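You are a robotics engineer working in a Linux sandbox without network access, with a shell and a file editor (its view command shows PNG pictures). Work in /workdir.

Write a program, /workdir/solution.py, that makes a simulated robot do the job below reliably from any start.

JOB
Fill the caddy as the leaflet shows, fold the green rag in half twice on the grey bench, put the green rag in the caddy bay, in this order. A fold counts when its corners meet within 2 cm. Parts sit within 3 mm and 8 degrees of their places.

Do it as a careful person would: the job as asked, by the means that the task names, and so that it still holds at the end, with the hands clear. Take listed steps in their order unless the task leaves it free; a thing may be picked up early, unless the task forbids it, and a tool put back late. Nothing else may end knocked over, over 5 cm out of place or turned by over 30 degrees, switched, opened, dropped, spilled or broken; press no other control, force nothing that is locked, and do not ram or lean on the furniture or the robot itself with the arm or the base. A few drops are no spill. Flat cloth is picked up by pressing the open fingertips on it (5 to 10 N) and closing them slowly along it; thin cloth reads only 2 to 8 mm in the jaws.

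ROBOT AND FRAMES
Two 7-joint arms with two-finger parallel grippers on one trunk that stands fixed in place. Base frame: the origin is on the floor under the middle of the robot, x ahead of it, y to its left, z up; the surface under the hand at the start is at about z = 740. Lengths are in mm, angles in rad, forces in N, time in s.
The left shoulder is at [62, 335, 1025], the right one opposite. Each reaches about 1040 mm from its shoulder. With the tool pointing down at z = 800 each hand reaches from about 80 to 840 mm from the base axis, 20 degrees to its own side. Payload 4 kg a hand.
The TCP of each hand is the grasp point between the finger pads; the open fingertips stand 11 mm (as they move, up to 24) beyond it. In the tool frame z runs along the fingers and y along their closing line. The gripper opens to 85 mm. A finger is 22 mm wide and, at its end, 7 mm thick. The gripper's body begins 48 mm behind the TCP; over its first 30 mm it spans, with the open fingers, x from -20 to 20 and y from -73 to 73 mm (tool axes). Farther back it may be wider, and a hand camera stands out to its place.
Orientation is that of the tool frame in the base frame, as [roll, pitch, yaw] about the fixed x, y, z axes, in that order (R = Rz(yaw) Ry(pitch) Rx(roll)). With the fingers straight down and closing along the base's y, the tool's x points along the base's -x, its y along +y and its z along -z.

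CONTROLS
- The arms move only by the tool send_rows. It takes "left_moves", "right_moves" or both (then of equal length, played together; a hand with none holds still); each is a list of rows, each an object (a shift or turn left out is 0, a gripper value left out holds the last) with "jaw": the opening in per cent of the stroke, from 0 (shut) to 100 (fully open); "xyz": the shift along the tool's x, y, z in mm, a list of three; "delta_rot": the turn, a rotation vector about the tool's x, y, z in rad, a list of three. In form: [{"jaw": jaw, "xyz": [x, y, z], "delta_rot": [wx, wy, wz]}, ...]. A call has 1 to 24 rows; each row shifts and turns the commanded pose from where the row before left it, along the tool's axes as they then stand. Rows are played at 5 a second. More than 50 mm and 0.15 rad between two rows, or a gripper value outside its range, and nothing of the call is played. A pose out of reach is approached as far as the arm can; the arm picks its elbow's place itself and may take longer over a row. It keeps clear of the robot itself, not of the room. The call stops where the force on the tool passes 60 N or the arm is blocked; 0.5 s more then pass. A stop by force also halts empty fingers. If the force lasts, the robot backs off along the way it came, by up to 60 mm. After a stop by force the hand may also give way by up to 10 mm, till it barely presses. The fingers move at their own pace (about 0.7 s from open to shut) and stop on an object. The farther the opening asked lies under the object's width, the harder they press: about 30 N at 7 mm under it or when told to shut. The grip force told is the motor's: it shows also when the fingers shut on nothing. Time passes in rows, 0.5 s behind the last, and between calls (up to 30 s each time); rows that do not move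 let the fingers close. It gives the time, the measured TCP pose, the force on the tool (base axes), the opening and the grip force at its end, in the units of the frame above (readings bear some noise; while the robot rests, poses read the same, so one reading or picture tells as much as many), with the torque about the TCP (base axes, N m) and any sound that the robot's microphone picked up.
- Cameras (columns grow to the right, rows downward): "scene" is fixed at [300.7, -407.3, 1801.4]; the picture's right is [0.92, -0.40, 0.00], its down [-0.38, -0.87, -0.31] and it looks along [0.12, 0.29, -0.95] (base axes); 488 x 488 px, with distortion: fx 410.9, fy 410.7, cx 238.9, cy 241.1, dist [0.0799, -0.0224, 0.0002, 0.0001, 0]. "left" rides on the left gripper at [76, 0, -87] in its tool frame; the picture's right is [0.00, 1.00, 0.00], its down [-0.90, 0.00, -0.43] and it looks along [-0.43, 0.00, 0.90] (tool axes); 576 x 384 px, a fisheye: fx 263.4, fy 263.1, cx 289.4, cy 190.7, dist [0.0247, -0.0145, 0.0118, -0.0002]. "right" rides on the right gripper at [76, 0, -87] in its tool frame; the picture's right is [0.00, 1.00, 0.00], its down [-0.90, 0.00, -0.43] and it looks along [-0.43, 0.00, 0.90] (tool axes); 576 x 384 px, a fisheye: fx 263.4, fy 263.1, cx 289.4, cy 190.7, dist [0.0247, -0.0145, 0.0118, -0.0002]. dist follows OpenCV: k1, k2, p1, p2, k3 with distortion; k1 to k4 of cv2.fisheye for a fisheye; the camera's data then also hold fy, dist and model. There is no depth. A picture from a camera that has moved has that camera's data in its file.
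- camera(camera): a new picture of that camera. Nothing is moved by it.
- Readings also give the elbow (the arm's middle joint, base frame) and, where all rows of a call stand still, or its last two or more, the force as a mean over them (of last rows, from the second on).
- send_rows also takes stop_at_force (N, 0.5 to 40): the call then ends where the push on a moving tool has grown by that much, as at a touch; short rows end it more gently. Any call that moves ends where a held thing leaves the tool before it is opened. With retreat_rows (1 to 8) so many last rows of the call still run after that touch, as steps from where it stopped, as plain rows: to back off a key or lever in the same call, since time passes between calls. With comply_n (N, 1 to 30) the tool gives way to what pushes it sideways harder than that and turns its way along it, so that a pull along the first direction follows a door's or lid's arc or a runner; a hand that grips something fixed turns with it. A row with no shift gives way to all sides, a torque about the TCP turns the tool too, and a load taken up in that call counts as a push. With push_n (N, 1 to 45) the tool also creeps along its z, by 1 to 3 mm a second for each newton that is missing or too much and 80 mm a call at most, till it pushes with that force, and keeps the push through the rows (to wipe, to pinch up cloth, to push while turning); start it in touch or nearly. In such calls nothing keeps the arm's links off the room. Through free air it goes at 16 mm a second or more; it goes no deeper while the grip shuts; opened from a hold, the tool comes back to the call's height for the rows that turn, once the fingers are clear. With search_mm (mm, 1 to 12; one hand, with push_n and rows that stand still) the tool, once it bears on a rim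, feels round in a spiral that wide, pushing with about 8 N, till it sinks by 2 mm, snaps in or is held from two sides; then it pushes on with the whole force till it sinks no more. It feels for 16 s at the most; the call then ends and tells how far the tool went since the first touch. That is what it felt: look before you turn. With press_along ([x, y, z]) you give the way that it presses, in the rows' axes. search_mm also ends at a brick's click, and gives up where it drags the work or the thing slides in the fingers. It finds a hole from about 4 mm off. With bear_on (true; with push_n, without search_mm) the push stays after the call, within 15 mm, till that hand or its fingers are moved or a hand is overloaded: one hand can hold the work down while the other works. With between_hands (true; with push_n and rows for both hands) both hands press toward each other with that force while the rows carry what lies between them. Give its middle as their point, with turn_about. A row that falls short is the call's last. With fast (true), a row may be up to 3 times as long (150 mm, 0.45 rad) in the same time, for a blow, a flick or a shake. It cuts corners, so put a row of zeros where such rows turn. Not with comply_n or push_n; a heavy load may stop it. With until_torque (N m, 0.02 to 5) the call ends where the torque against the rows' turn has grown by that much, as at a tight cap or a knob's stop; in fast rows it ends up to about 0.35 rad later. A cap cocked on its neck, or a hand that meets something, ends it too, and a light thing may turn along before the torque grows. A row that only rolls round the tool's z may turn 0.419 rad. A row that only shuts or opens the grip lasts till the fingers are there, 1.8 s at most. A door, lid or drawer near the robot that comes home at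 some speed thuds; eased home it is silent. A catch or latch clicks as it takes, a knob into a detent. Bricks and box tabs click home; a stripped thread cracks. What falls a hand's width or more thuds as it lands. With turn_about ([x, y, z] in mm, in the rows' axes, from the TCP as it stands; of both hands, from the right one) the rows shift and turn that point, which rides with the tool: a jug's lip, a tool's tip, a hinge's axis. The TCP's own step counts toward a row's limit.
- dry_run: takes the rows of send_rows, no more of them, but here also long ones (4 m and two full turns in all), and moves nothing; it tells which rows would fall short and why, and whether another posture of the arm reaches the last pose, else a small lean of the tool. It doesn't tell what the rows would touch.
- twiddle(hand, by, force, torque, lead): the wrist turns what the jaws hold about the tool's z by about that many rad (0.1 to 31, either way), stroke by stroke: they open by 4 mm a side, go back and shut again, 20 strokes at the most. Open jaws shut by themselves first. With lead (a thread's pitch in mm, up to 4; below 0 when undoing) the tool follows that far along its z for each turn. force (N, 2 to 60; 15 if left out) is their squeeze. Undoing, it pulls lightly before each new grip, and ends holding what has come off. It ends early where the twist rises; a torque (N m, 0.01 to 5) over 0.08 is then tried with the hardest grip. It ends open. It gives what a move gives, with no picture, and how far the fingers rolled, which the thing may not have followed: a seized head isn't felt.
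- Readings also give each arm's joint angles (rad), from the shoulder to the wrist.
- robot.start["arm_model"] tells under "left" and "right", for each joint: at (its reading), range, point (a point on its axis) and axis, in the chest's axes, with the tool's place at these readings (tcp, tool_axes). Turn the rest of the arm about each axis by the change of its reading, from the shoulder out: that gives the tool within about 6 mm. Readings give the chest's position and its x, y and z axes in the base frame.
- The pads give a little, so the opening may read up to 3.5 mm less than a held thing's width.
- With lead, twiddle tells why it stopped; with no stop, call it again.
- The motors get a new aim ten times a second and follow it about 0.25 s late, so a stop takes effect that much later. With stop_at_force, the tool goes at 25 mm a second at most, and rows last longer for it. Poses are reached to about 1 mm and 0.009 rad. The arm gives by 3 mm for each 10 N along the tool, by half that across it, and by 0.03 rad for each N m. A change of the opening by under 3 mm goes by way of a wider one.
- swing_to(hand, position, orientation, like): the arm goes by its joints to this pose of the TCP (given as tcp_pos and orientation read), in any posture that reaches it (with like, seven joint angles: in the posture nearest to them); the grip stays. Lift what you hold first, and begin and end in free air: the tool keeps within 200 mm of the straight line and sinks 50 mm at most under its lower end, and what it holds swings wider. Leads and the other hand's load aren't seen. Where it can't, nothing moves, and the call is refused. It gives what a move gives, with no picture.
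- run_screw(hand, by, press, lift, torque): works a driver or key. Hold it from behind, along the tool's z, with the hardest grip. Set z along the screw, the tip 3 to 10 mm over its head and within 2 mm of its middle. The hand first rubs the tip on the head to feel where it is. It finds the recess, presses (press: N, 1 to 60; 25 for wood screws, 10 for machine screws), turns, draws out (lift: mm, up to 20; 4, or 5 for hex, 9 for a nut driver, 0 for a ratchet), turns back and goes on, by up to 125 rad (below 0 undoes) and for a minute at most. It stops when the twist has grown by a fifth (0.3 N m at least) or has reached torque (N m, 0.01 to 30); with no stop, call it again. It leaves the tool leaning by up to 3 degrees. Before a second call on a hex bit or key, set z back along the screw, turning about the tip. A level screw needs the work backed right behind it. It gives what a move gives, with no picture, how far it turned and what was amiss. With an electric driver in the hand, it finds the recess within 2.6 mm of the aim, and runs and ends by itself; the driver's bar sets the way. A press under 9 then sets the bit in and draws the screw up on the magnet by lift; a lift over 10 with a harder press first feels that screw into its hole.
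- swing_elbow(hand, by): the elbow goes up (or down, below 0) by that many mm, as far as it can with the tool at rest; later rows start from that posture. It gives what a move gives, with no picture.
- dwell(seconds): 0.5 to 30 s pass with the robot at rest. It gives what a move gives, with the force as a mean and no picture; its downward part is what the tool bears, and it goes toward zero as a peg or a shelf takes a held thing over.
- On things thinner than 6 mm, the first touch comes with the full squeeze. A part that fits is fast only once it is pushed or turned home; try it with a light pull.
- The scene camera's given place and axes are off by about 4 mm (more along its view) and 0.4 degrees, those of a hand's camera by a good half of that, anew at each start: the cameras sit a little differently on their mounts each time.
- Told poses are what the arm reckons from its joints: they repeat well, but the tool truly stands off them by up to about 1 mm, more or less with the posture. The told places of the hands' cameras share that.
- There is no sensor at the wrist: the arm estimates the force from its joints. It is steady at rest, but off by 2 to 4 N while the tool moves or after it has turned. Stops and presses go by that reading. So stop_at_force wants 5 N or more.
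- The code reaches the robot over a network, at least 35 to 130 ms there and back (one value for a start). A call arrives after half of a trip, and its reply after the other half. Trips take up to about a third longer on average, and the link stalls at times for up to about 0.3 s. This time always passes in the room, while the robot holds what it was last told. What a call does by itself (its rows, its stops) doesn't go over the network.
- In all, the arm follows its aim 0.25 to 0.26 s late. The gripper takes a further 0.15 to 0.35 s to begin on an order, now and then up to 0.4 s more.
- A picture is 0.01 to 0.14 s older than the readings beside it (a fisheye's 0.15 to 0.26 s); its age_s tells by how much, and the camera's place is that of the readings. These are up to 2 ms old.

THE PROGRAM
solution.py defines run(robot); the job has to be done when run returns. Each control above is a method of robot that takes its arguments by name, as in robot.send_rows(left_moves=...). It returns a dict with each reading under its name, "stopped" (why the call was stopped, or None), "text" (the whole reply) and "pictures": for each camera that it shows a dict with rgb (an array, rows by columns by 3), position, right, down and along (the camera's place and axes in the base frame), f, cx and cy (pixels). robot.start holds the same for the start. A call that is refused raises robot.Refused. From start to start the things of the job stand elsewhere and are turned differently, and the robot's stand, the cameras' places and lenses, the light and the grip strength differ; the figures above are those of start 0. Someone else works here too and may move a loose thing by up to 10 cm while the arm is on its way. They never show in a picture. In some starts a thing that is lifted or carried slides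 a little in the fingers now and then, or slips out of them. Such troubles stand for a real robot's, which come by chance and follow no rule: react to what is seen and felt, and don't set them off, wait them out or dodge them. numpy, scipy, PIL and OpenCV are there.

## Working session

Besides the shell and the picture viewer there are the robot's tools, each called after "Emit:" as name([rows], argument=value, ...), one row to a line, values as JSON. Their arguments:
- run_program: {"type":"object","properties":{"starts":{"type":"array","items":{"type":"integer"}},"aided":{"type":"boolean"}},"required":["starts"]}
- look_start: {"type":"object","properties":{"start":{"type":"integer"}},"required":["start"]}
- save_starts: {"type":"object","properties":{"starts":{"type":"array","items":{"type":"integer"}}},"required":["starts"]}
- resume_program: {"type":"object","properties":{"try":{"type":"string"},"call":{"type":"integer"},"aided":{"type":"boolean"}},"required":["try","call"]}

Start 0 reads:
clock: 0.0
left_tcp_pos: [539.1, 67.2, 1082.4]
left_orientation: [-3.14, 0.0, -3.14]
left_force: [0.0, 0.0, 0.0]
left_ft_torque: [0.0, 0.0, 0.0]
left_gripper_width: 85.1
left_finger_force: 0.0
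left_joint angles: [0.33, 0.614, -0.38, 0.923, 0.216, 1.637, 2.51]
left_elbow: [290.0, 258.1, 1370.1]
right_tcp_pos: [530.6, -409.6, 1001.7]
right_orientation: [-3.142, 0.002, -3.14]
right_force: [0.0, 0.0, 0.0]
right_ft_torque: [0.0, 0.0, 0.0]
right_gripper_width: 85.1
right_finger_force: 0.1
right_joint angles: [0.415, 0.555, 0.972, 1.468, -0.463, 1.36, -2.559]
right_elbow: [270.0, -246.0, 1380.1]
chest position: [0.1, -0.1, 1024.6]
chest axes: [[1.0, 0.0004, 0.0], [-0.0004, 1.0, 0.0], [0.0, 0.0, 1.0]]
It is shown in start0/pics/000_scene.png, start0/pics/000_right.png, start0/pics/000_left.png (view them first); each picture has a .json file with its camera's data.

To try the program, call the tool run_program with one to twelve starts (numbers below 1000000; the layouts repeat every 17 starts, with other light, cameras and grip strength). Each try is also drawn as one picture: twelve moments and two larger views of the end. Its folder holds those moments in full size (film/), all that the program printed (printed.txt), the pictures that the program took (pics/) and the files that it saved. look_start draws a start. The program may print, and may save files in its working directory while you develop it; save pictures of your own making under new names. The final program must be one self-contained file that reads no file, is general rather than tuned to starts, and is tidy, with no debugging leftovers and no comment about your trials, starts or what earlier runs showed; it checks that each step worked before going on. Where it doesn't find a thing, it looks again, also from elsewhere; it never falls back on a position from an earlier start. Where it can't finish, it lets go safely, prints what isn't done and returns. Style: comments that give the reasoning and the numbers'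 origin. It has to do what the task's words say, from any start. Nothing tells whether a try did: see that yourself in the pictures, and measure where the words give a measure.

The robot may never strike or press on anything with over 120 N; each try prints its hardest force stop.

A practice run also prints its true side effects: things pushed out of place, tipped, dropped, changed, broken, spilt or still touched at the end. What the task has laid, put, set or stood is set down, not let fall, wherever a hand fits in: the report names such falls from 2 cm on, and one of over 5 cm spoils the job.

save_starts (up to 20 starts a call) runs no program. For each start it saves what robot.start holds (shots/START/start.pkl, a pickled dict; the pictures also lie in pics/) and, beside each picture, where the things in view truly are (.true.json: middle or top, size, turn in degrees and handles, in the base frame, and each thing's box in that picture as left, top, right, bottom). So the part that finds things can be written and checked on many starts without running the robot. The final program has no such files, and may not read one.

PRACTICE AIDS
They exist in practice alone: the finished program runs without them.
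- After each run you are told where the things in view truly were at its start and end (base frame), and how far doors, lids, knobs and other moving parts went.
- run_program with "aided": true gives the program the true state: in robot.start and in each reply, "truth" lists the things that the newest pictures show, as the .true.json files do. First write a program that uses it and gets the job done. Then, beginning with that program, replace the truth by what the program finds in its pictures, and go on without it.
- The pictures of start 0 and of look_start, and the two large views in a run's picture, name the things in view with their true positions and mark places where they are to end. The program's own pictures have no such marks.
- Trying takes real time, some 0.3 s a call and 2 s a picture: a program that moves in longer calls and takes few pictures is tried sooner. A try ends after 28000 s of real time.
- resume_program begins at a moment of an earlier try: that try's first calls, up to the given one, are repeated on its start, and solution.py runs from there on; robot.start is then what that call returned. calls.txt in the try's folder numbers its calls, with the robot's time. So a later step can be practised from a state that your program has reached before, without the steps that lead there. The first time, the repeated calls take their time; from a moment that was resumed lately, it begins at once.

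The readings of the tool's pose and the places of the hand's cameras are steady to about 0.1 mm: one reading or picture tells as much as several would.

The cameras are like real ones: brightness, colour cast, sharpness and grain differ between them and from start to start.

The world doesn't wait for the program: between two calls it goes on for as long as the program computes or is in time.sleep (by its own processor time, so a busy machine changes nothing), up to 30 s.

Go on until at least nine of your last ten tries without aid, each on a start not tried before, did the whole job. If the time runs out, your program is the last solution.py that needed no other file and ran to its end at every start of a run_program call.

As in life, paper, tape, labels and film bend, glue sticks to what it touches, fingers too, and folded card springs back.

```bash
cd /workdir; ls -laR . | head -50; for f in start0/pics/*.json; do echo $f; cat $f; echo; done; nproc; free -g; python3 -V
```

```text
.:
total 16
drwxr-xr-x  4 agent agent 4096 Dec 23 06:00 .
drwxr-xr-x 22 root  root  4096 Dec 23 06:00 ..
drwxr-xr-x  2 agent agent 4096 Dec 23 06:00 pics
drwxr-xr-x  3 agent agent 4096 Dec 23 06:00 start0

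./pics:
total 8
drwxr-xr-x 2 agent agent 4096 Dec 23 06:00 .
drwxr-xr-x 4 agent agent 4096 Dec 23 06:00 ..

./start0:
total 12
drwxr-xr-x 3 agent agent 4096 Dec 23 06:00 .
drwxr-xr-x 4 agent agent 4096 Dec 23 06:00 ..
drwxr-xr-x 2 agent agent 4096 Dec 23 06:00 pics

./start0/pics:
total 968
drwxr-xr-x 2 agent agent   4096 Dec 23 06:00 .
drwxr-xr-x 3 agent agent   4096 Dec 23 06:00 ..
-rw-r--r-- 1 agent agent    271 Jan  1  1970 000_left.json
-rw-r--r-- 1 agent agent 287438 Jan  1  1970 000_left.png
-rw-r--r-- 1 agent agent    273 Jan  1  1970 000_right.json
-rw-r--r-- 1 agent agent 281228 Jan  1  1970 000_right.png
-rw-r--r-- 1 agent agent    275 Jan  1  1970 000_scene.json
-rw-r--r-- 1 agent agent 397222 Jan  1  1970 000_scene.png
start0/pics/000_left.json
{"position": [462.9, 67.8, 1169.3], "right": [-0.0009, 1.0, -0.0023], "down": [0.9028, 0.0019, 0.4301], "along": [0.4301, -0.0017, -0.9028], "f": 263.4, "cx": 289.4, "cy": 190.7, "fy": 263.1, "dist": [0.0247, -0.0145, 0.0118, -0.0002], "model": "fisheye", "age_s": 0.158}
start0/pics/000_right.json
{"position": [454.8, -409.7, 1088.3], "right": [-0.0009, 1.0, -0.0014], "down": [0.9019, 0.0015, 0.4319], "along": [0.4319, -0.0009, -0.9019], "f": 263.4, "cx": 289.4, "cy": 190.7, "fy": 263.1, "dist": [0.0247, -0.0145, 0.0118, -0.0002], "model": "fisheye", "age_s": 0.189}
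start0/pics/000_scene.json
{"position": [300.7, -407.3, 1801.4], "right": [0.9177, -0.3972, 0.0], "down": [-0.3773, -0.8716, -0.3129], "along": [0.1243, 0.2872, -0.9498], "f": 410.9, "cx": 238.9, "cy": 241.1, "fy": 410.7, "dist": [0.0799, -0.0224, 0.0002, 0.0001, 0], "model": "radial", "age_s": 0.049}
2
               total        used        free      shared  buff/cache   available
Mem:               3           0           3           0           0           3
Swap:              0           0           0
Python 3.13.15
```

View /workdir/start0/pics/000_scene.png

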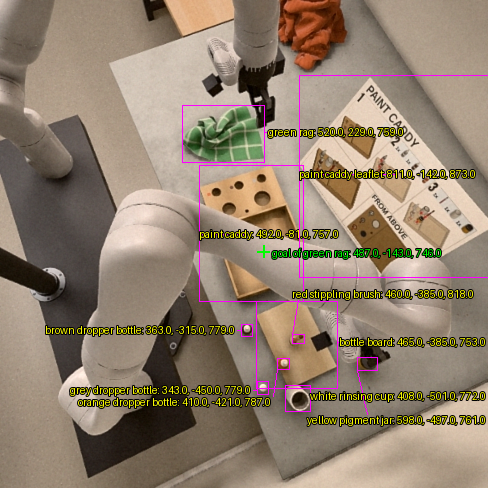

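View /workdir/start0/pics/000_right.png

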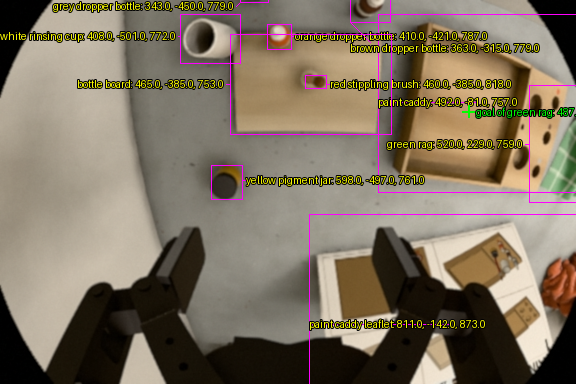

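View /workdir/start0/pics/000_left.png

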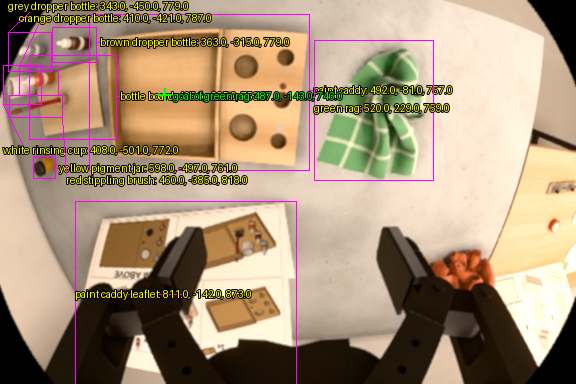

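Emit:
save_starts(starts=[0,1,2,3,4,5,6,7,8,9,10,11,12,13,14,15,16])

```text
shots/0: start.pkl, pics/000_scene.true.json, pics/000_right.true.json, pics/000_left.true.json
shots/1: start.pkl, pics/000_scene.true.json, pics/000_right.true.json, pics/000_left.true.json
shots/2: start.pkl, pics/000_scene.true.json, pics/000_right.true.json, pics/000_left.true.json
shots/3: start.pkl, pics/000_scene.true.json, pics/000_right.true.json, pics/000_left.true.json
shots/4: start.pkl, pics/000_scene.true.json, pics/000_right.true.json, pics/000_left.true.json
shots/5: start.pkl, pics/000_scene.true.json, pics/000_right.true.json, pics/000_left.true.json
shots/6: start.pkl, pics/000_scene.true.json, pics/000_right.true.json, pics/000_left.true.json
shots/7: start.pkl, pics/000_scene.true.json, pics/000_right.true.json, pics/000_left.true.json
shots/8: start.pkl, pics/000_scene.true.json, pics/000_right.true.json, pics/000_left.true.json
shots/9: start.pkl, pics/000_scene.true.json, pics/000_right.true.json, pics/000_left.true.json
shots/10: start.pkl, pics/000_scene.true.json, pics/000_right.true.json, pics/000_left.true.json
shots/11: start.pkl, pics/000_scene.true.json, pics/000_right.true.json, pics/000_left.true.json
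shots/12: start.pkl, pics/000_scene.true.json, pics/000_right.true.json, pics/000_left.true.json
shots/13: start.pkl, pics/000_scene.true.json, pics/000_right.true.json, pics/000_left.true.json
shots/14: start.pkl, pics/000_scene.true.json, pics/000_right.true.json, pics/000_left.true.json
shots/15: start.pkl, pics/000_scene.true.json, pics/000_right.true.json, pics/000_left.true.json
shots/16: start.pkl, pics/000_scene.true.json, pics/000_right.true.json, pics/000_left.true.json
```

```bash
cd /workdir; ls -R shots/0; for f in shots/0/pics/*.true.json; do echo $f; cat $f; echo; done; python3 -c "
import pickle
d=pickle.load(open('shots/0/start.pkl','rb'))
for k,v in d.items():
    if k=='pictures':
        for c,p in v.items(): print(c,{a:(b if a!='rgb' else b.shape) for a,b in p.items()})
    else: print(k,':',v)
"; pip list 2>/dev/null; which gcc g++ cc clang
```

```text
shots/0:
pics
start.pkl

shots/0/pics:
000_left.json
000_left.png
000_left.true.json
000_right.json
000_right.png
000_right.true.json
000_scene.json
000_scene.png
000_scene.true.json
shots/0/pics/000_left.true.json
{"time_s": 0.0, "things": [{"name": "paint caddy", "centre": [492.0, -81.0, 757.0], "size": [330.0, 210.0, 34.0], "yaw": -95.0, "tilt": 0, "foot_top_z": [740.0, 774.0], "box": [89, 14, 309, 170]}, {"name": "orange dropper bottle", "centre": [410.0, -421.0, 787.0], "size": [25.0, 25.0, 78.0], "yaw": -20.0, "tilt": 0, "foot_top_z": [748.0, 826.0], "box": [19, 66, 58, 95]}, {"name": "brown dropper bottle", "centre": [363.0, -315.0, 779.0], "size": [25.0, 25.0, 78.0], "yaw": 171.0, "tilt": 0, "foot_top_z": [740.0, 818.0], "box": [52, 27, 96, 62]}, {"name": "grey dropper bottle", "centre": [343.0, -450.0, 779.0], "size": [25.0, 25.0, 78.0], "yaw": -26.0, "tilt": 0, "foot_top_z": [740.0, 818.0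], "box": [8, 32, 51, 71]}, {"name": "yellow pigment jar", "centre": [598.0, -497.0, 761.0], "size": [36.0, 36.0, 42.0], "yaw": -53.0, "tilt": 0, "foot_top_z": [740.0, 782.0], "box": [33, 156, 55, 178]}, {"name": "white rinsing cup", "centre": [408.0, -501.0, 772.0], "size": [44.0, 44.0, 56.0], "yaw": 14.0, "tilt": 13, "foot_top_z": [739.0, 805.0], "box": [3, 65, 41, 104]}, {"name": "red stippling brush", "centre": [460.0, -385.0, 818.0], "size": [10.0, 10.0, 141.0], "yaw": -90.0, "tilt": 0, "foot_top_z": [748.0, 889.0], "box": [9, 95, 62, 117]}, {"name": "green rag", "centre": [520.0, 229.0, 759.0], "corners": [[433.0, 196.0, 753.0], [611.0, 113.0, 741.0], [628.0, 290.0, 753.0], [469.0, 289.0, 741.0]], "top_z": 808.0, "own_corners": [[514.0, 293.0, 763.0], [443.0, 257.0, 745.0], [611.0, 113.0, 741.0], [623.0, 260.0, 741.0]], "lies_open": 0.35, "box": [314, 40, 433, 180]}, {"name": "grey bench", "top": [725.0, -20.0, 740.0], "size": [1240.0, 830.0], "yaw": -90.0}, {"name": "caddy bay", "top": [487.0, -143.0, 746.0], "size": [192.0, 196.0], "yaw": -95.0}, {"name": "bottle board", "centre": [465.0, -385.0, 753.0], "size": [190.0, 130.0, 26.0], "yaw": -90.0, "tilt": 0, "foot_top_z": [740.0, 766.0], "box": [29, 55, 116, 139]}, {"name": "paint caddy leaflet", "centre": [811.0, -142.0, 873.0], "size": [420.0, 193.0, 265.0], "yaw": -83.0, "tilt": 0, "foot_top_z": [740.0, 1005.0], "box": [75, 201, 296, 388]}]}
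shots/0/pics/000_right.true.json
{"time_s": 0.0, "things": [{"name": "paint caddy", "centre": [492.0, -81.0, 757.0], "size": [330.0, 210.0, 34.0], "yaw": -95.0, "tilt": 0, "foot_top_z": [740.0, 774.0], "box": [378, 14, 578, 192]}, {"name": "orange dropper bottle", "centre": [410.0, -421.0, 787.0], "size": [25.0, 25.0, 78.0], "yaw": -20.0, "tilt": 0, "foot_top_z": [748.0, 826.0], "box": [267, 24, 291, 49]}, {"name": "brown dropper bottle", "centre": [363.0, -315.0, 779.0], "size": [25.0, 25.0, 78.0], "yaw": 171.0, "tilt": 0, "foot_top_z": [740.0, 818.0], "box": [350, -12, 390, 22]}, {"name": "grey dropper bottle", "centre": [343.0, -450.0, 779.0], "size": [25.0, 25.0, 78.0], "yaw": -26.0, "tilt": 0, "foot_top_z": [740.0, 818.0], "box": [240, -32, 268, 2]}, {"name": "yellow pigment jar", "centre": [598.0, -497.0, 761.0], "size": [36.0, 36.0, 42.0], "yaw": -53.0, "tilt": 0, "foot_top_z": [740.0, 782.0], "box": [211, 165, 242, 199]}, {"name": "white rinsing cup", "centre": [408.0, -501.0, 772.0], "size": [44.0, 44.0, 56.0], "yaw": 14.0, "tilt": 13, "foot_top_z": [739.0, 805.0], "box": [180, 14, 240, 63]}, {"name": "red stippling brush", "centre": [460.0, -385.0, 818.0], "size": [10.0, 10.0, 141.0], "yaw": -90.0, "tilt": 0, "foot_top_z": [748.0, 889.0], "box": [305, 75, 326, 88]}, {"name": "green rag", "centre": [520.0, 229.0, 759.0], "corners": [[433.0, 196.0, 753.0], [611.0, 113.0, 741.0], [628.0, 290.0, 753.0], [469.0, 289.0, 741.0]], "top_z": 808.0, "own_corners": [[514.0, 293.0, 763.0], [443.0, 257.0, 745.0], [611.0, 113.0, 741.0], [623.0, 260.0, 741.0]], "lies_open": 0.35, "box": [529, 85, 598, 202]}, {"name": "grey bench", "top": [725.0, -20.0, 740.0], "size": [1240.0, 830.0], "yaw": -90.0}, {"name": "caddy bay", "top": [487.0, -143.0, 746.0], "size": [192.0, 196.0], "yaw":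 -95.0}, {"name": "bottle board", "centre": [465.0, -385.0, 753.0], "size": [190.0, 130.0, 26.0], "yaw": -90.0, "tilt": 0, "foot_top_z": [740.0, 766.0], "box": [230, 34, 391, 134]}, {"name": "paint caddy leaflet", "centre": [811.0, -142.0, 873.0], "size": [420.0, 193.0, 265.0], "yaw": -83.0, "tilt": 0, "foot_top_z": [740.0, 1005.0], "box": [309, 214, 587, 436]}]}
shots/0/pics/000_scene.true.json
{"time_s": 0.0, "things": [{"name": "paint caddy", "centre": [492.0, -81.0, 757.0], "size": [330.0, 210.0, 34.0], "yaw": -95.0, "tilt": 0, "foot_top_z": [740.0, 774.0], "box": [199, 165, 303, 301]}, {"name": "orange dropper bottle", "centre": [410.0, -421.0, 787.0], "size": [25.0, 25.0, 78.0], "yaw": -20.0, "tilt": 0, "foot_top_z": [748.0, 826.0], "box": [277, 358, 289, 369]}, {"name": "brown dropper bottle", "centre": [363.0, -315.0, 779.0], "size": [25.0, 25.0, 78.0], "yaw": 171.0, "tilt": 0, "foot_top_z": [740.0, 818.0], "box": [241, 324, 252, 336]}, {"name": "grey dropper bottle", "centre": [343.0, -450.0, 779.0], "size": [25.0, 25.0, 78.0], "yaw": -26.0, "tilt": 0, "foot_top_z": [740.0, 818.0], "box": [257, 381, 268, 394]}, {"name": "yellow pigment jar", "centre": [598.0, -497.0, 761.0], "size": [36.0, 36.0, 42.0], "yaw": -53.0, "tilt": 0, "foot_top_z": [740.0, 782.0], "box": [357, 357, 377, 370]}, {"name": "white rinsing cup", "centre": [408.0, -501.0, 772.0], "size": [44.0, 44.0, 56.0], "yaw": 14.0, "tilt": 13, "foot_top_z": [739.0, 805.0], "box": [285, 385, 310, 411]}, {"name": "red stippling brush", "centre": [460.0, -385.0, 818.0], "size": [10.0, 10.0, 141.0], "yaw": -90.0, "tilt": 0, "foot_top_z": [748.0, 889.0], "box": [292, 334, 304, 343]}, {"name": "green rag", "centre": [520.0, 229.0, 759.0], "corners": [[433.0, 196.0, 753.0], [611.0, 113.0, 741.0], [628.0, 290.0,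 753.0], [469.0, 289.0, 741.0]], "top_z": 808.0, "own_corners": [[514.0, 293.0, 763.0], [443.0, 257.0, 745.0], [611.0, 113.0, 741.0], [623.0, 260.0, 741.0]], "lies_open": 0.35, "box": [182, 105, 264, 162]}, {"name": "grey bench", "top": [725.0, -20.0, 740.0], "size": [1240.0, 830.0], "yaw": -90.0}, {"name": "caddy bay", "top": [487.0, -143.0, 746.0], "size": [192.0, 196.0], "yaw": -95.0}, {"name": "bottle board", "centre": [465.0, -385.0, 753.0], "size": [190.0, 130.0, 26.0], "yaw": -90.0, "tilt": 0, "foot_top_z": [740.0, 766.0], "box": [256, 301, 337, 388]}, {"name": "paint caddy leaflet", "centre": [811.0, -142.0, 873.0], "size": [420.0, 193.0, 265.0], "yaw": -83.0, "tilt": 0, "foot_top_z": [740.0, 1005.0], "box": [299, 75, 492, 277]}]}
stopped : None
text : clock: 0.0
left_tcp_pos: [539.1, 67.2, 1082.4]
left_orientation: [-3.14, 0.0, -3.14]
left_force: [0.0, 0.0, 0.0]
left_ft_torque: [0.0, 0.0, 0.0]
left_gripper_width: 85.1
left_finger_force: 0.0
left_joint angles: [0.33, 0.614, -0.38, 0.923, 0.216, 1.637, 2.51]
left_elbow: [290.0, 258.1, 1370.1]
right_tcp_pos: [530.6, -409.6, 1001.7]
right_orientation: [-3.142, 0.002, -3.14]
right_force: [0.0, 0.0, 0.0]
right_ft_torque: [0.0, 0.0, 0.0]
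right_gripper_width: 85.1
right_finger_force: 0.1
right_joint angles: [0.415, 0.555, 0.972, 1.468, -0.463, 1.36, -2.559]
right_elbow: [270.0, -246.0, 1380.1]
chest position: [0.1, -0.1, 1024.6]
chest axes: [[1.0, 0.0004, 0.0], [-0.0004, 1.0, 0.0], [0.0, 0.0, 1.0]]
clock : 0.0
left_tcp_pos : [539.1, 67.2, 1082.4]
left_orientation : [-3.14, 0.0, -3.14]
left_force : [0.0, 0.0, 0.0]
left_ft_torque : [0.0, 0.0, 0.0]
left_gripper_width : 85.1
left_finger_force : 0.0
left_joint angles : [0.33, 0.614, -0.38, 0.923, 0.216, 1.637, 2.51]
left_elbow : [290.0, 258.1, 1370.1]
right_tcp_pos : [530.6, -409.6, 1001.7]
right_orientation : [-3.142, 0.002, -3.14]
right_force : [0.0, 0.0, 0.0]
right_ft_torque : [0.0, 0.0, 0.0]
right_gripper_width : 85.1
right_finger_force : 0.1
right_joint angles : [0.415, 0.555, 0.972, 1.468, -0.463, 1.36, -2.559]
right_elbow : [270.0, -246.0, 1380.1]
chest position : [0.1, -0.1, 1024.6]
chest axes : [[1.0, 0.0004, 0.0], [-0.0004, 1.0, 0.0], [0.0, 0.0, 1.0]]
scene {'position': array([ 300.7, -407.3, 1801.4]), 'right': array([ 0.9177, -0.3972,  0.    ]), 'down': array([-0.3773, -0.8716, -0.3129]), 'along': array([ 0.1243,  0.2872, -0.9498]), 'f': 410.9, 'cx': 238.9, 'cy': 241.1, 'fy': 410.7, 'dist': array([ 0.0799, -0.0224,  0.0002,  0.0001,  0.    ]), 'model': 'radial', 'age_s': 0.049, 'rgb': (488, 488, 3)}
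right {'position': array([ 454.8, -409.7, 1088.3]), 'right': array([-9.0e-04,  1.0e+00, -1.4e-03]), 'down': array([0.9019, 0.0015, 0.4319]), 'along': array([ 4.319e-01, -9.000e-04, -9.019e-01]), 'f': 263.4, 'cx': 289.4, 'cy': 190.7, 'fy': 263.1, 'dist': array([ 0.0247, -0.0145,  0.0118, -0.0002]), 'model': 'fisheye', 'age_s': 0.189, 'rgb': (384, 576, 3)}
left {'position': array([ 462.9,   67.8, 1169.3]), 'right': array([-9.0e-04,  1.0e+00, -2.3e-03]), 'down': array([0.9028, 0.0019, 0.4301]), 'along': array([ 0.4301, -0.0017, -0.9028]), 'f': 263.4, 'cx': 289.4, 'cy': 190.7, 'fy': 263.1, 'dist': array([ 0.0247, -0.0145,  0.0118, -0.0002]), 'model': 'fisheye', 'age_s': 0.158, 'rgb': (384, 576, 3)}
arm_model : {'left': {'at': [0.32934, 0.61488, -0.38083, 0.92276, 0.21572, 1.63625, 2.50909], 'range': [[-3.05433, 3.05433], [-2.19911, 2.19911], [-3.05433, 3.05433], [0.03491, 2.53073], [-3.05433, 3.05433], [-2.04204, 2.04204], [-3.05433, 3.05433]], 'point': [[60.0, 330.0, -128.4], [61.7, 335.1, 0.0], [178.7, 301.9, 171.8], [289.8, 257.6, 345.0], [454.0, 130.0, 360.2], [539.2, 67.5, 367.2], [539.1, 67.2, 199.7]], 'axis': [[0.0, 0.0, -1.0], [0.3234, 0.9463, 0.0], [0.5459, -0.1866, 0.8168], [0.5875, 0.7803, -0.2145], [0.8057, -0.5886, 0.066], [0.5899, 0.8075, -0.0008], [0.0, -0.001, -1.0]], 'slides': [False, False, False, False, False, False, False], 'tcp': [539.1, 67.0, 57.7], 'tool_axes': [[-1.0, -0.0016, 0.0], [-0.0016, 1.0, -0.001], [0.0, -0.001, -1.0]]}, 'right': {'at': [0.41609, 0.55519, 0.97232, 1.46852, -0.46234, 1.35909, -2.55795], 'range': [[-3.05433, 3.05433], [-2.19911, 2.19911], [-3.05433, 3.05433], [0.03491, 2.53073], [-3.05433, 3.05433], [-2.04204, 2.04204], [-3.05433, 3.05433]], 'point': [[60.0, -330.0, -128.4], [62.2, -334.9, 0.0], [166.2, -295.9, 178.8], [270.3, -246.0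, 354.8], [443.2, -353.0, 308.5], [529.8, -409.8, 286.4], [530.2, -409.6, 119.0]], 'axis': [[0.0, 0.0, 1.0], [-0.4042, 0.9147, 0.0], [-0.4821, -0.213, -0.8498], [0.4145, 0.7991, -0.4355], [-0.817, 0.5375, 0.2086], [0.5497, 0.8353, 0.0008], [-0.0018, 0.0002, 1.0]], 'slides': [False, False, False, False, False, False, False], 'tcp': [530.5, -409.7, -23.1], 'tool_axes': [[-1.0, -0.0016, -0.0018], [-0.0016, 1.0, -0.0002], [0.0018, -0.0002, -1.0]]}}which: no gcc in (/usr/local/sbin:/usr/local/bin:/usr/sbin:/usr/bin:/sbin:/bin)
which: no g++ in (/usr/local/sbin:/usr/local/bin:/usr/sbin:/usr/bin:/sbin:/bin)
which: no cc in (/usr/local/sbin:/usr/local/bin:/usr/sbin:/usr/bin:/sbin:/bin)
which: no clang in (/usr/local/sbin:/usr/local/bin:/usr/sbin:/usr/bin:/sbin:/bin)
```

```bash
cd /workdir; mkdir -p tmp; python3 -c "
import pickle,numpy as np,cv2
from PIL import Image
print(cv2.__version__, np.__version__)
ims=[]
for s in range(17):
    d=pickle.load(open(f'shots/{s}/start.pkl','rb'))
    im=d['pictures']['scene']['rgb'].copy()
    cv2.putText(im,str(s),(5,25),0,1,(255,0,0),2)
    ims.append(im)
ims.append(ims[0]*0)
for k in range(3):
    a=ims[k*6:k*6+6]
    Image.fromarray(np.vstack([np.hstack(a[:3]),np.hstack(a[3:])])).save(f'tmp/sc{k}.png')
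"
python3 - <<'E'
import json,glob
for s in range(17):
    th={}
    for c in ['scene','left','right']:
        for t in json.load(open(f'/workdir/shots/{s}/pics/000_{c}.true.json'))['things']: th[t['name']]=t
    print('---',s)
    for n,t in th.items():
        print('  ',n,t.get('centre',t.get('top')),t.get('size'),t.get('yaw'),t.get('tilt'),t.get('foot_top_z'),t.get('lies_open',''),t.get('top_z',''))
E
```

```text
4.12.0 2.3.5
--- 0
   paint caddy [492.0, -81.0, 757.0] [330.0, 210.0, 34.0] -95.0 0 [740.0, 774.0]  
   orange dropper bottle [410.0, -421.0, 787.0] [25.0, 25.0, 78.0] -20.0 0 [748.0, 826.0]  
   brown dropper bottle [363.0, -315.0, 779.0] [25.0, 25.0, 78.0] 171.0 0 [740.0, 818.0]  
   grey dropper bottle [343.0, -450.0, 779.0] [25.0, 25.0, 78.0] -26.0 0 [740.0, 818.0]  
   yellow pigment jar [598.0, -497.0, 761.0] [36.0, 36.0, 42.0] -53.0 0 [740.0, 782.0]  
   white rinsing cup [408.0, -501.0, 772.0] [44.0, 44.0, 56.0] 14.0 13 [739.0, 805.0]  
   red stippling brush [460.0, -385.0, 818.0] [10.0, 10.0, 141.0] -90.0 0 [748.0, 889.0]  
   green rag [520.0, 229.0, 759.0] None None None None 0.35 808.0
   grey bench [725.0, -20.0, 740.0] [1240.0, 830.0] -90.0 None None  
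   caddy bay [487.0, -143.0, 746.0] [192.0, 196.0] -95.0 None None  
   bottle board [465.0, -385.0, 753.0] [190.0, 130.0, 26.0] -90.0 0 [740.0, 766.0]  
   paint caddy leaflet [811.0, -142.0, 873.0] [420.0, 193.0, 265.0] -83.0 0 [740.0, 1005.0]  
--- 1
   paint caddy [553.0, -85.0, 757.0] [330.0, 210.0, 34.0] 72.0 0 [740.0, 774.0]  
   orange dropper bottle [379.0, -378.0, 779.0] [25.0, 25.0, 78.0] -81.0 0 [740.0, 818.0]  
   brown dropper bottle [452.0, -418.0, 787.0] [25.0, 25.0, 78.0] -132.0 0 [748.0, 826.0]  
   grey dropper bottle [611.0, -415.0, 779.0] [25.0, 25.0, 78.0] 62.0 0 [740.0, 818.0]  
   yellow pigment jar [672.0, -418.0, 761.0] [36.0, 36.0, 42.0] -35.0 0 [740.0, 782.0]  
   white rinsing cup [604.0, -330.0, 768.0] [44.0, 44.0, 56.0] 23.0 0 [740.0, 796.0]  
   red stippling brush [487.0, -417.0, 818.0] [10.0, 10.0, 141.0] -97.0 0 [748.0, 889.0]  
   green rag [531.0, 202.0, 760.0] None None None None 0.21 806.0
   grey bench [775.0, -70.0, 740.0] [1240.0, 830.0] -90.0 None None  
   caddy bay [572.0, -26.0, 746.0] [192.0, 196.0] 72.0 None None  
   bottle board [492.0, -418.0, 753.0] [190.0, 130.0, 26.0] -97.0 0 [740.0, 766.0]  
   paint caddy leaflet [873.0, -187.0, 873.0] [420.0, 193.0, 265.0] -80.0 0 [740.0, 1005.0]  
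--- 2
   paint caddy [552.0, 28.0, 757.0] [330.0, 210.0, 34.0] 104.0 0 [740.0, 774.0]  
   orange dropper bottle [401.0, -385.0, 779.0] [25.0, 25.0, 78.0] -125.0 0 [740.0, 818.0]  
   brown dropper bottle [572.0, -271.0, 779.0] [25.0, 25.0, 78.0] 65.0 0 [740.0, 818.0]  
   grey dropper bottle [393.0, -495.0, 779.0] [25.0, 25.0, 78.0] -32.0 0 [740.0, 818.0]  
   yellow pigment jar [694.0, -500.0, 761.0] [36.0, 36.0, 42.0] -152.0 0 [740.0, 782.0]  
   white rinsing cup [500.0, -225.0, 768.0] [44.0, 44.0, 56.0] 129.0 0 [740.0, 796.0]  
   red stippling brush [510.0, -435.0, 818.0] [10.0, 10.0, 141.0] -90.0 0 [748.0, 889.0]  
   green rag [517.0, 232.0, 771.0] None None None None 0.21 818.0
   grey bench [775.0, -70.0, 740.0] [1240.0, 830.0] -90.0 None None  
   caddy bay [538.0, 88.0, 746.0] [192.0, 196.0] 104.0 None None  
   bottle board [515.0, -435.0, 753.0] [190.0, 130.0, 26.0] -90.0 0 [740.0, 766.0]  
   paint caddy leaflet [870.0, -170.0, 873.0] [420.0, 193.0, 265.0] -71.0 0 [740.0, 1005.0]  
--- 3
   paint caddy [438.0, -218.0, 757.0] [330.0, 210.0, 34.0] 102.0 0 [740.0, 774.0]  
   orange dropper bottle [605.0, -649.0, 779.0] [25.0, 25.0, 78.0] -97.0 0 [740.0, 818.0]  
   brown dropper bottle [558.0, -640.0, 779.0] [25.0, 25.0, 78.0] 130.0 0 [740.0, 818.0]  
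   grey dropper bottle [295.0, -559.0, 779.0] [25.0, 25.0, 78.0] -57.0 0 [740.0, 818.0]  
   yellow pigment jar [430.0, -565.0, 769.0] [36.0, 36.0, 42.0] -8.0 0 [748.0, 790.0]  
   white rinsing cup [289.0, -496.0, 768.0] [44.0, 44.0, 56.0] 7.0 0 [740.0, 796.0]  
   red stippling brush [438.0, -521.0, 818.0] [10.0, 10.0, 141.0] -87.0 0 [748.0, 889.0]  
   green rag [492.0, 45.0, 761.0] None None None None 0.24 805.0
   grey bench [675.0, -170.0, 740.0] [1240.0, 830.0] -90.0 None None  
   caddy bay [425.0, -158.0, 746.0] [192.0, 196.0] 102.0 None None  
   bottle board [443.0, -521.0, 753.0] [190.0, 130.0, 26.0] -87.0 0 [740.0, 766.0]  
   paint caddy leaflet [762.0, -254.0, 873.0] [420.0, 193.0, 265.0] -90.0 0 [740.0, 1005.0]  
--- 4
   paint caddy [414.0, -33.0, 757.0] [330.0, 210.0, 34.0] 79.0 0 [740.0, 774.0]  
   orange dropper bottle [464.0, -411.0, 779.0] [25.0, 25.0, 78.0] 81.0 0 [740.0, 818.0]  
   brown dropper bottle [418.0, -601.0, 779.0] [25.0, 25.0, 78.0] -125.0 0 [740.0, 818.0]  
   grey dropper bottle [543.0, -604.0, 779.0] [25.0, 25.0, 78.0] 169.0 0 [740.0, 818.0]  
   yellow pigment jar [254.0, -303.0, 758.0] [36.0, 36.0, 42.0] 90.0 90 [733.0, 783.0]  
   white rinsing cup [488.0, -343.0, 768.0] [44.0, 44.0, 56.0] -117.0 0 [740.0, 796.0]  
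   red stippling brush [358.0, -353.0, 818.0] [10.0, 10.0, 141.0] -87.0 0 [748.0, 889.0]  
   green rag [429.0, 209.0, 768.0] None None None None 0.2 813.0
   grey bench [625.0, -20.0, 740.0] [1240.0, 830.0] -90.0 None None  
   caddy bay [426.0, 28.0, 746.0] [192.0, 196.0] 79.0 None None  
   bottle board [363.0, -353.0, 753.0] [190.0, 130.0, 26.0] -87.0 0 [740.0, 766.0]  
   paint caddy leaflet [701.0, -119.0, 873.0] [420.0, 193.0, 265.0] -96.0 0 [740.0, 1005.0]  
--- 5
   paint caddy [495.0, -194.0, 757.0] [330.0, 210.0, 34.0] 78.0 0 [740.0, 774.0]  
   orange dropper bottle [393.0, -491.0, 779.0] [25.0, 25.0, 78.0] -88.0 0 [740.0, 818.0]  
   brown dropper bottle [427.0, -538.0, 779.0] [25.0, 25.0, 78.0] -67.0 0 [740.0, 818.0]  
   grey dropper bottle [628.0, -422.0, 779.0] [25.0, 25.0, 78.0] 55.0 0 [740.0, 818.0]  
   yellow pigment jar [418.0, -622.0, 761.0] [36.0, 36.0, 42.0] 23.0 0 [740.0, 782.0]  
   white rinsing cup [444.0, -706.0, 768.0] [44.0, 44.0, 56.0] 161.0 0 [740.0, 796.0]  
   red stippling brush [572.0, -613.0, 818.0] [10.0, 10.0, 141.0] -90.0 0 [748.0, 889.0]  
   green rag [534.0, 106.0, 768.0] None None None None 0.21 832.0
   caddy bay [508.0, -134.0, 746.0] [192.0, 196.0] 78.0 None None  
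   bottle board [577.0, -613.0, 753.0] [190.0, 130.0, 26.0] -90.0 0 [740.0, 766.0]  
--- 6
   paint caddy [551.0, -118.0, 757.0] [330.0, 210.0, 34.0] -97.0 0 [740.0, 774.0]  
   orange dropper bottle [419.0, -465.0, 779.0] [25.0, 25.0, 78.0] 145.0 0 [740.0, 818.0]  
   brown dropper bottle [411.0, -411.0, 779.0] [25.0, 25.0, 78.0] 22.0 0 [740.0, 818.0]  
   grey dropper bottle [506.0, -519.0, 787.0] [25.0, 25.0, 78.0] -104.0 0 [748.0, 826.0]  
   yellow pigment jar [585.0, -365.0, 769.0] [36.0, 36.0, 42.0] 100.0 0 [748.0, 790.0]  
   white rinsing cup [637.0, -498.0, 768.0] [44.0, 44.0, 56.0] -93.0 0 [740.0, 796.0]  
   red stippling brush [519.0, -432.0, 818.0] [10.0, 10.0, 141.0] -94.0 0 [748.0, 889.0]  
   green rag [518.0, 212.0, 764.0] None None None None 0.24 810.0
   grey bench [775.0, -70.0, 740.0] [1240.0, 830.0] -90.0 None None  
   caddy bay [543.0, -180.0, 746.0] [192.0, 196.0] -97.0 None None  
   bottle board [524.0, -432.0, 753.0] [190.0, 130.0, 26.0] -94.0 0 [740.0, 766.0]  
   paint caddy leaflet [847.0, -185.0, 873.0] [420.0, 193.0, 265.0] -100.0 0 [740.0, 1005.0]  
--- 7
   paint caddy [503.0, -161.0, 757.0] [330.0, 210.0, 34.0] 74.0 0 [740.0, 774.0]  
   orange dropper bottle [356.0, -534.0, 779.0] [25.0, 25.0, 78.0] 50.0 0 [740.0, 818.0]  
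   brown dropper bottle [344.0, -604.0, 779.0] [25.0, 25.0, 78.0] 17.0 0 [740.0, 818.0]  
   grey dropper bottle [403.0, -435.0, 779.0] [25.0, 25.0, 78.0] -105.0 0 [740.0, 818.0]  
   yellow pigment jar [446.0, -609.0, 761.0] [36.0, 36.0, 42.0] 75.0 0 [740.0, 782.0]  
   white rinsing cup [340.0, -421.0, 768.0] [44.0, 44.0, 56.0] -22.0 0 [740.0, 796.0]  
   red stippling brush [507.0, -474.0, 818.0] [10.0, 10.0, 141.0] -86.0 0 [748.0, 889.0]  
   green rag [503.0, 131.0, 761.0] None None None None 0.22 796.0
   grey bench [725.0, -120.0, 740.0] [1240.0, 830.0] -90.0 None None  
   caddy bay [520.0, -102.0, 746.0] [192.0, 196.0] 74.0 None None  
   bottle board [512.0, -474.0, 753.0] [190.0, 130.0, 26.0] -86.0 0 [740.0, 766.0]  
--- 8
   paint caddy [525.0, -154.0, 757.0] [330.0, 210.0, 34.0] 66.0 0 [740.0, 774.0]  
   orange dropper bottle [616.0, -393.0, 779.0] [25.0, 25.0, 78.0] -40.0 0 [740.0, 818.0]  
   brown dropper bottle [591.0, -543.0, 779.0] [25.0, 25.0, 78.0] -94.0 0 [740.0, 818.0]  
   grey dropper bottle [652.0, -538.0, 779.0] [25.0, 25.0, 78.0] 79.0 0 [740.0, 818.0]  
   yellow pigment jar [547.0, -405.0, 769.0] [36.0, 36.0, 42.0] -11.0 0 [748.0, 790.0]  
   white rinsing cup [428.0, -530.0, 774.0] [44.0, 44.0, 56.0] 101.0 23 [738.0, 809.0]  
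   red stippling brush [500.0, -488.0, 818.0] [10.0, 10.0, 141.0] -90.0 0 [748.0, 889.0]  
   green rag [505.0, 169.0, 763.0] None None None None 0.2 811.0
   grey bench [775.0, -120.0, 740.0] [1240.0, 830.0] -90.0 None None  
   caddy bay [550.0, -97.0, 746.0] [192.0, 196.0] 66.0 None None  
   bottle board [505.0, -488.0, 753.0] [190.0, 130.0, 26.0] -90.0 0 [740.0, 766.0]  
   paint caddy leaflet [852.0, -236.0, 873.0] [420.0, 193.0, 265.0] -95.0 0 [740.0, 1005.0]  
--- 9
   paint caddy [487.0, -159.0, 757.0] [330.0, 210.0, 34.0] 96.0 0 [740.0, 774.0]  
   orange dropper bottle [662.0, -601.0, 779.0] [25.0, 25.0, 78.0] 110.0 0 [740.0, 818.0]  
   brown dropper bottle [588.0, -421.0, 779.0] [25.0, 25.0, 78.0] -178.0 0 [740.0, 818.0]  
   grey dropper bottle [615.0, -541.0, 779.0] [25.0, 25.0, 78.0] 129.0 0 [740.0, 818.0]  
   yellow pigment jar [367.0, -532.0, 761.0] [36.0, 36.0, 42.0] 3.0 0 [740.0, 782.0]  
   white rinsing cup [345.0, -448.0, 768.0] [44.0, 44.0, 56.0] -86.0 0 [740.0, 796.0]  
   red stippling brush [460.0, -485.0, 818.0] [10.0, 10.0, 141.0] -90.0 0 [748.0, 889.0]  
   green rag [528.0, 107.0, 758.0] None None None None 0.34 803.0
   caddy bay [480.0, -97.0, 746.0] [192.0, 196.0] 96.0 None None  
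   paint caddy leaflet [739.0, -217.0, 873.0] [420.0, 193.0, 265.0] -86.0 0 [740.0, 1005.0]  
   bottle board [465.0, -485.0, 753.0] [190.0, 130.0, 26.0] -90.0 0 [740.0, 766.0]  
--- 10
   paint caddy [469.0, -215.0, 757.0] [330.0, 210.0, 34.0] -79.0 0 [740.0, 774.0]  
   orange dropper bottle [382.0, -634.0, 787.0] [25.0, 25.0, 78.0] -115.0 0 [748.0, 826.0]  
   brown dropper bottle [538.0, -566.0, 779.0] [25.0, 25.0, 78.0] 158.0 0 [740.0, 818.0]  
   grey dropper bottle [296.0, -470.0, 779.0] [25.0, 25.0, 78.0] 39.0 0 [740.0, 818.0]  
   yellow pigment jar [440.0, -551.0, 769.0] [36.0, 36.0, 42.0] 130.0 0 [748.0, 790.0]  
   white rinsing cup [345.0, -707.0, 772.0] [44.0, 44.0, 56.0] -6.0 13 [739.0, 805.0]  
   red stippling brush [416.0, -593.0, 818.0] [10.0, 10.0, 141.0] -93.0 0 [748.0, 889.0]  
   green rag [450.0, 39.0, 764.0] None None None None 0.19 804.0
   grey bench [675.0, -220.0, 740.0] [1240.0, 830.0] -90.0 None None  
   caddy bay [481.0, -276.0, 746.0] [192.0, 196.0] -79.0 None None  
   bottle board [421.0, -593.0, 753.0] [190.0, 130.0, 26.0] -93.0 0 [740.0, 766.0]  
   paint caddy leaflet [762.0, -331.0, 873.0] [420.0, 193.0, 265.0] -86.0 0 [740.0, 1005.0]  
--- 11
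   paint caddy [535.0, -97.0, 757.0] [330.0, 210.0, 34.0] -99.0 0 [740.0, 774.0]  
   orange dropper bottle [681.0, -437.0, 779.0] [25.0, 25.0, 78.0] 11.0 0 [740.0, 818.0]  
   brown dropper bottle [653.0, -518.0, 779.0] [25.0, 25.0, 78.0] 106.0 0 [740.0, 818.0]  
   grey dropper bottle [386.0, -511.0, 779.0] [25.0, 25.0, 78.0] 7.0 0 [740.0, 818.0]  
   yellow pigment jar [423.0, -411.0, 761.0] [36.0, 36.0, 42.0] 65.0 0 [740.0, 782.0]  
   white rinsing cup [413.0, -589.0, 768.0] [44.0, 44.0, 56.0] 54.0 0 [740.0, 796.0]  
   red stippling brush [537.0, -488.0, 818.0] [10.0, 10.0, 141.0] -87.0 0 [748.0, 889.0]  
   green rag [552.0, 155.0, 762.0] None None None None 0.24 808.0
   grey bench [775.0, -120.0, 740.0] [1240.0, 830.0] -90.0 None None  
   caddy bay [525.0, -158.0, 746.0] [192.0, 196.0] -99.0 None None  
   bottle board [542.0, -488.0, 753.0] [190.0, 130.0, 26.0] -87.0 0 [740.0, 766.0]  
--- 12
   paint caddy [489.0, -94.0, 757.0] [330.0, 210.0, 34.0] 72.0 0 [740.0, 774.0]  
   orange dropper bottle [444.0, -558.0, 779.0] [25.0, 25.0, 78.0] -46.0 0 [740.0, 818.0]  
   brown dropper bottle [427.0, -359.0, 787.0] [25.0, 25.0, 78.0] 166.0 0 [748.0, 826.0]  
   grey dropper bottle [579.0, -421.0, 752.0] [25.0, 25.0, 78.0] -98.0 90 [735.0, 770.0]  
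   yellow pigment jar [354.0, -342.0, 761.0] [36.0, 36.0, 42.0] -113.0 0 [740.0, 782.0]  
   white rinsing cup [654.0, -600.0, 768.0] [44.0, 44.0, 56.0] 24.0 0 [740.0, 796.0]  
   red stippling brush [469.0, -410.0, 818.0] [10.0, 10.0, 141.0] -94.0 0 [748.0, 889.0]  
   green rag [503.0, 232.0, 765.0] None None None None 0.21 800.0
   grey bench [725.0, -70.0, 740.0] [1240.0, 830.0] -90.0 None None  
   caddy bay [508.0, -35.0, 746.0] [192.0, 196.0] 72.0 None None  
   bottle board [474.0, -410.0, 753.0] [190.0, 130.0, 26.0] -94.0 0 [740.0, 766.0]  
   paint caddy leaflet [779.0, -157.0, 873.0] [420.0, 193.0, 265.0] -92.0 0 [740.0, 1005.0]  
--- 13
   paint caddy [386.0, -133.0, 757.0] [330.0, 210.0, 34.0] 111.0 0 [740.0, 774.0]  
   orange dropper bottle [480.0, -621.0, 779.0] [25.0, 25.0, 78.0] -28.0 0 [740.0, 818.0]  
   brown dropper bottle [489.0, -397.0, 779.0] [25.0, 25.0, 78.0] -45.0 0 [740.0, 818.0]  
   grey dropper bottle [247.0, -416.0, 779.0] [25.0, 25.0, 78.0] -87.0 0 [740.0, 818.0]  
   yellow pigment jar [370.0, -505.0, 769.0] [36.0, 36.0, 42.0] -92.0 0 [748.0, 790.0]  
   white rinsing cup [522.0, -494.0, 768.0] [44.0, 44.0, 56.0] 79.0 0 [740.0, 796.0]  
   red stippling brush [350.0, -447.0, 818.0] [10.0, 10.0, 141.0] -94.0 0 [748.0, 889.0]  
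   green rag [415.0, 176.0, 764.0] None None None None 0.19 807.0
   grey bench [625.0, -70.0, 740.0] [1240.0, 830.0] -90.0 None None  
   caddy bay [364.0, -74.0, 746.0] [192.0, 196.0] 111.0 None None  
   bottle board [355.0, -448.0, 753.0] [190.0, 130.0, 26.0] -94.0 0 [740.0, 766.0]  
   paint caddy leaflet [710.0, -179.0, 873.0] [420.0, 193.0, 265.0] -76.0 0 [740.0, 1005.0]  
--- 14
   paint caddy [512.0, -195.0, 757.0] [330.0, 210.0, 34.0] -91.0 0 [740.0, 774.0]  
   orange dropper bottle [613.0, -446.0, 779.0] [25.0, 25.0, 78.0] 31.0 0 [740.0, 818.0]  
   brown dropper bottle [634.0, -731.0, 779.0] [25.0, 25.0, 78.0] 31.0 0 [740.0, 818.0]  
   grey dropper bottle [658.0, -603.0, 779.0] [25.0, 25.0, 78.0] -88.0 0 [740.0, 818.0]  
   yellow pigment jar [422.0, -461.0, 761.0] [36.0, 36.0, 42.0] -178.0 0 [740.0, 782.0]  
   white rinsing cup [502.0, -713.0, 768.0] [44.0, 44.0, 56.0] -146.0 0 [740.0, 796.0]  
   red stippling brush [510.0, -535.0, 818.0] [10.0, 10.0, 141.0] -90.0 0 [748.0, 889.0]  
   green rag [501.0, 127.0, 763.0] None None None None 0.21 802.0
   grey bench [775.0, -170.0, 740.0] [1240.0, 830.0] -90.0 None None  
   caddy bay [511.0, -257.0, 746.0] [192.0, 196.0] -91.0 None None  
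   bottle board [515.0, -535.0, 753.0] [190.0, 130.0, 26.0] -90.0 0 [740.0, 766.0]  
--- 15
   paint caddy [530.0, -130.0, 757.0] [330.0, 210.0, 34.0] 178.0 0 [740.0, 774.0]  
   orange dropper bottle [611.0, -354.0, 779.0] [25.0, 25.0, 78.0] 115.0 0 [740.0, 818.0]  
   brown dropper bottle [606.0, -607.0, 779.0] [25.0, 25.0, 78.0] 170.0 0 [740.0, 818.0]  
   grey dropper bottle [417.0, -558.0, 779.0] [25.0, 25.0, 78.0] 130.0 0 [740.0, 818.0]  
   yellow pigment jar [669.0, -472.0, 761.0] [36.0, 36.0, 42.0] -139.0 0 [740.0, 782.0]  
   white rinsing cup [393.0, -398.0, 768.0] [44.0, 44.0, 56.0] 77.0 0 [740.0, 796.0]  
   red stippling brush [510.0, -435.0, 818.0] [10.0, 10.0, 141.0] -90.0 0 [748.0, 889.0]  
   green rag [539.0, 184.0, 759.0] None None None None 0.25 797.0
   grey bench [775.0, -70.0, 740.0] [1240.0, 830.0] -90.0 None None  
   caddy bay [468.0, -128.0, 746.0] [192.0, 196.0] 178.0 None None  
   bottle board [515.0, -435.0, 753.0] [190.0, 130.0, 26.0] -90.0 0 [740.0, 766.0]  
   paint caddy leaflet [853.0, -194.0, 873.0] [420.0, 193.0, 265.0] -90.0 0 [740.0, 1005.0]  
--- 16
   paint caddy [547.0, -159.0, 757.0] [330.0, 210.0, 34.0] -97.0 0 [740.0, 774.0]  
   orange dropper bottle [576.0, -569.0, 787.0] [25.0, 25.0, 78.0] 160.0 0 [748.0, 826.0]  
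   brown dropper bottle [667.0, -427.0, 779.0] [25.0, 25.0, 78.0] 165.0 0 [740.0, 818.0]  
   grey dropper bottle [424.0, -454.0, 779.0] [25.0, 25.0, 78.0] -42.0 0 [740.0, 818.0]  
   yellow pigment jar [401.0, -384.0, 761.0] [36.0, 36.0, 42.0] 25.0 0 [740.0, 782.0]  
   white rinsing cup [407.0, -533.0, 768.0] [44.0, 44.0, 56.0] 120.0 0 [740.0, 796.0]  
   red stippling brush [525.0, -473.0, 818.0] [10.0, 10.0, 141.0] -95.0 0 [748.0, 889.0]  
   green rag [552.0, 158.0, 764.0] None None None None 0.23 808.0
   grey bench [775.0, -120.0, 740.0] [1240.0, 830.0] -90.0 None None  
   caddy bay [540.0, -221.0, 746.0] [192.0, 196.0] -97.0 None None  
   bottle board [530.0, -474.0, 753.0] [190.0, 130.0, 26.0] -95.0 0 [740.0, 766.0]  
```

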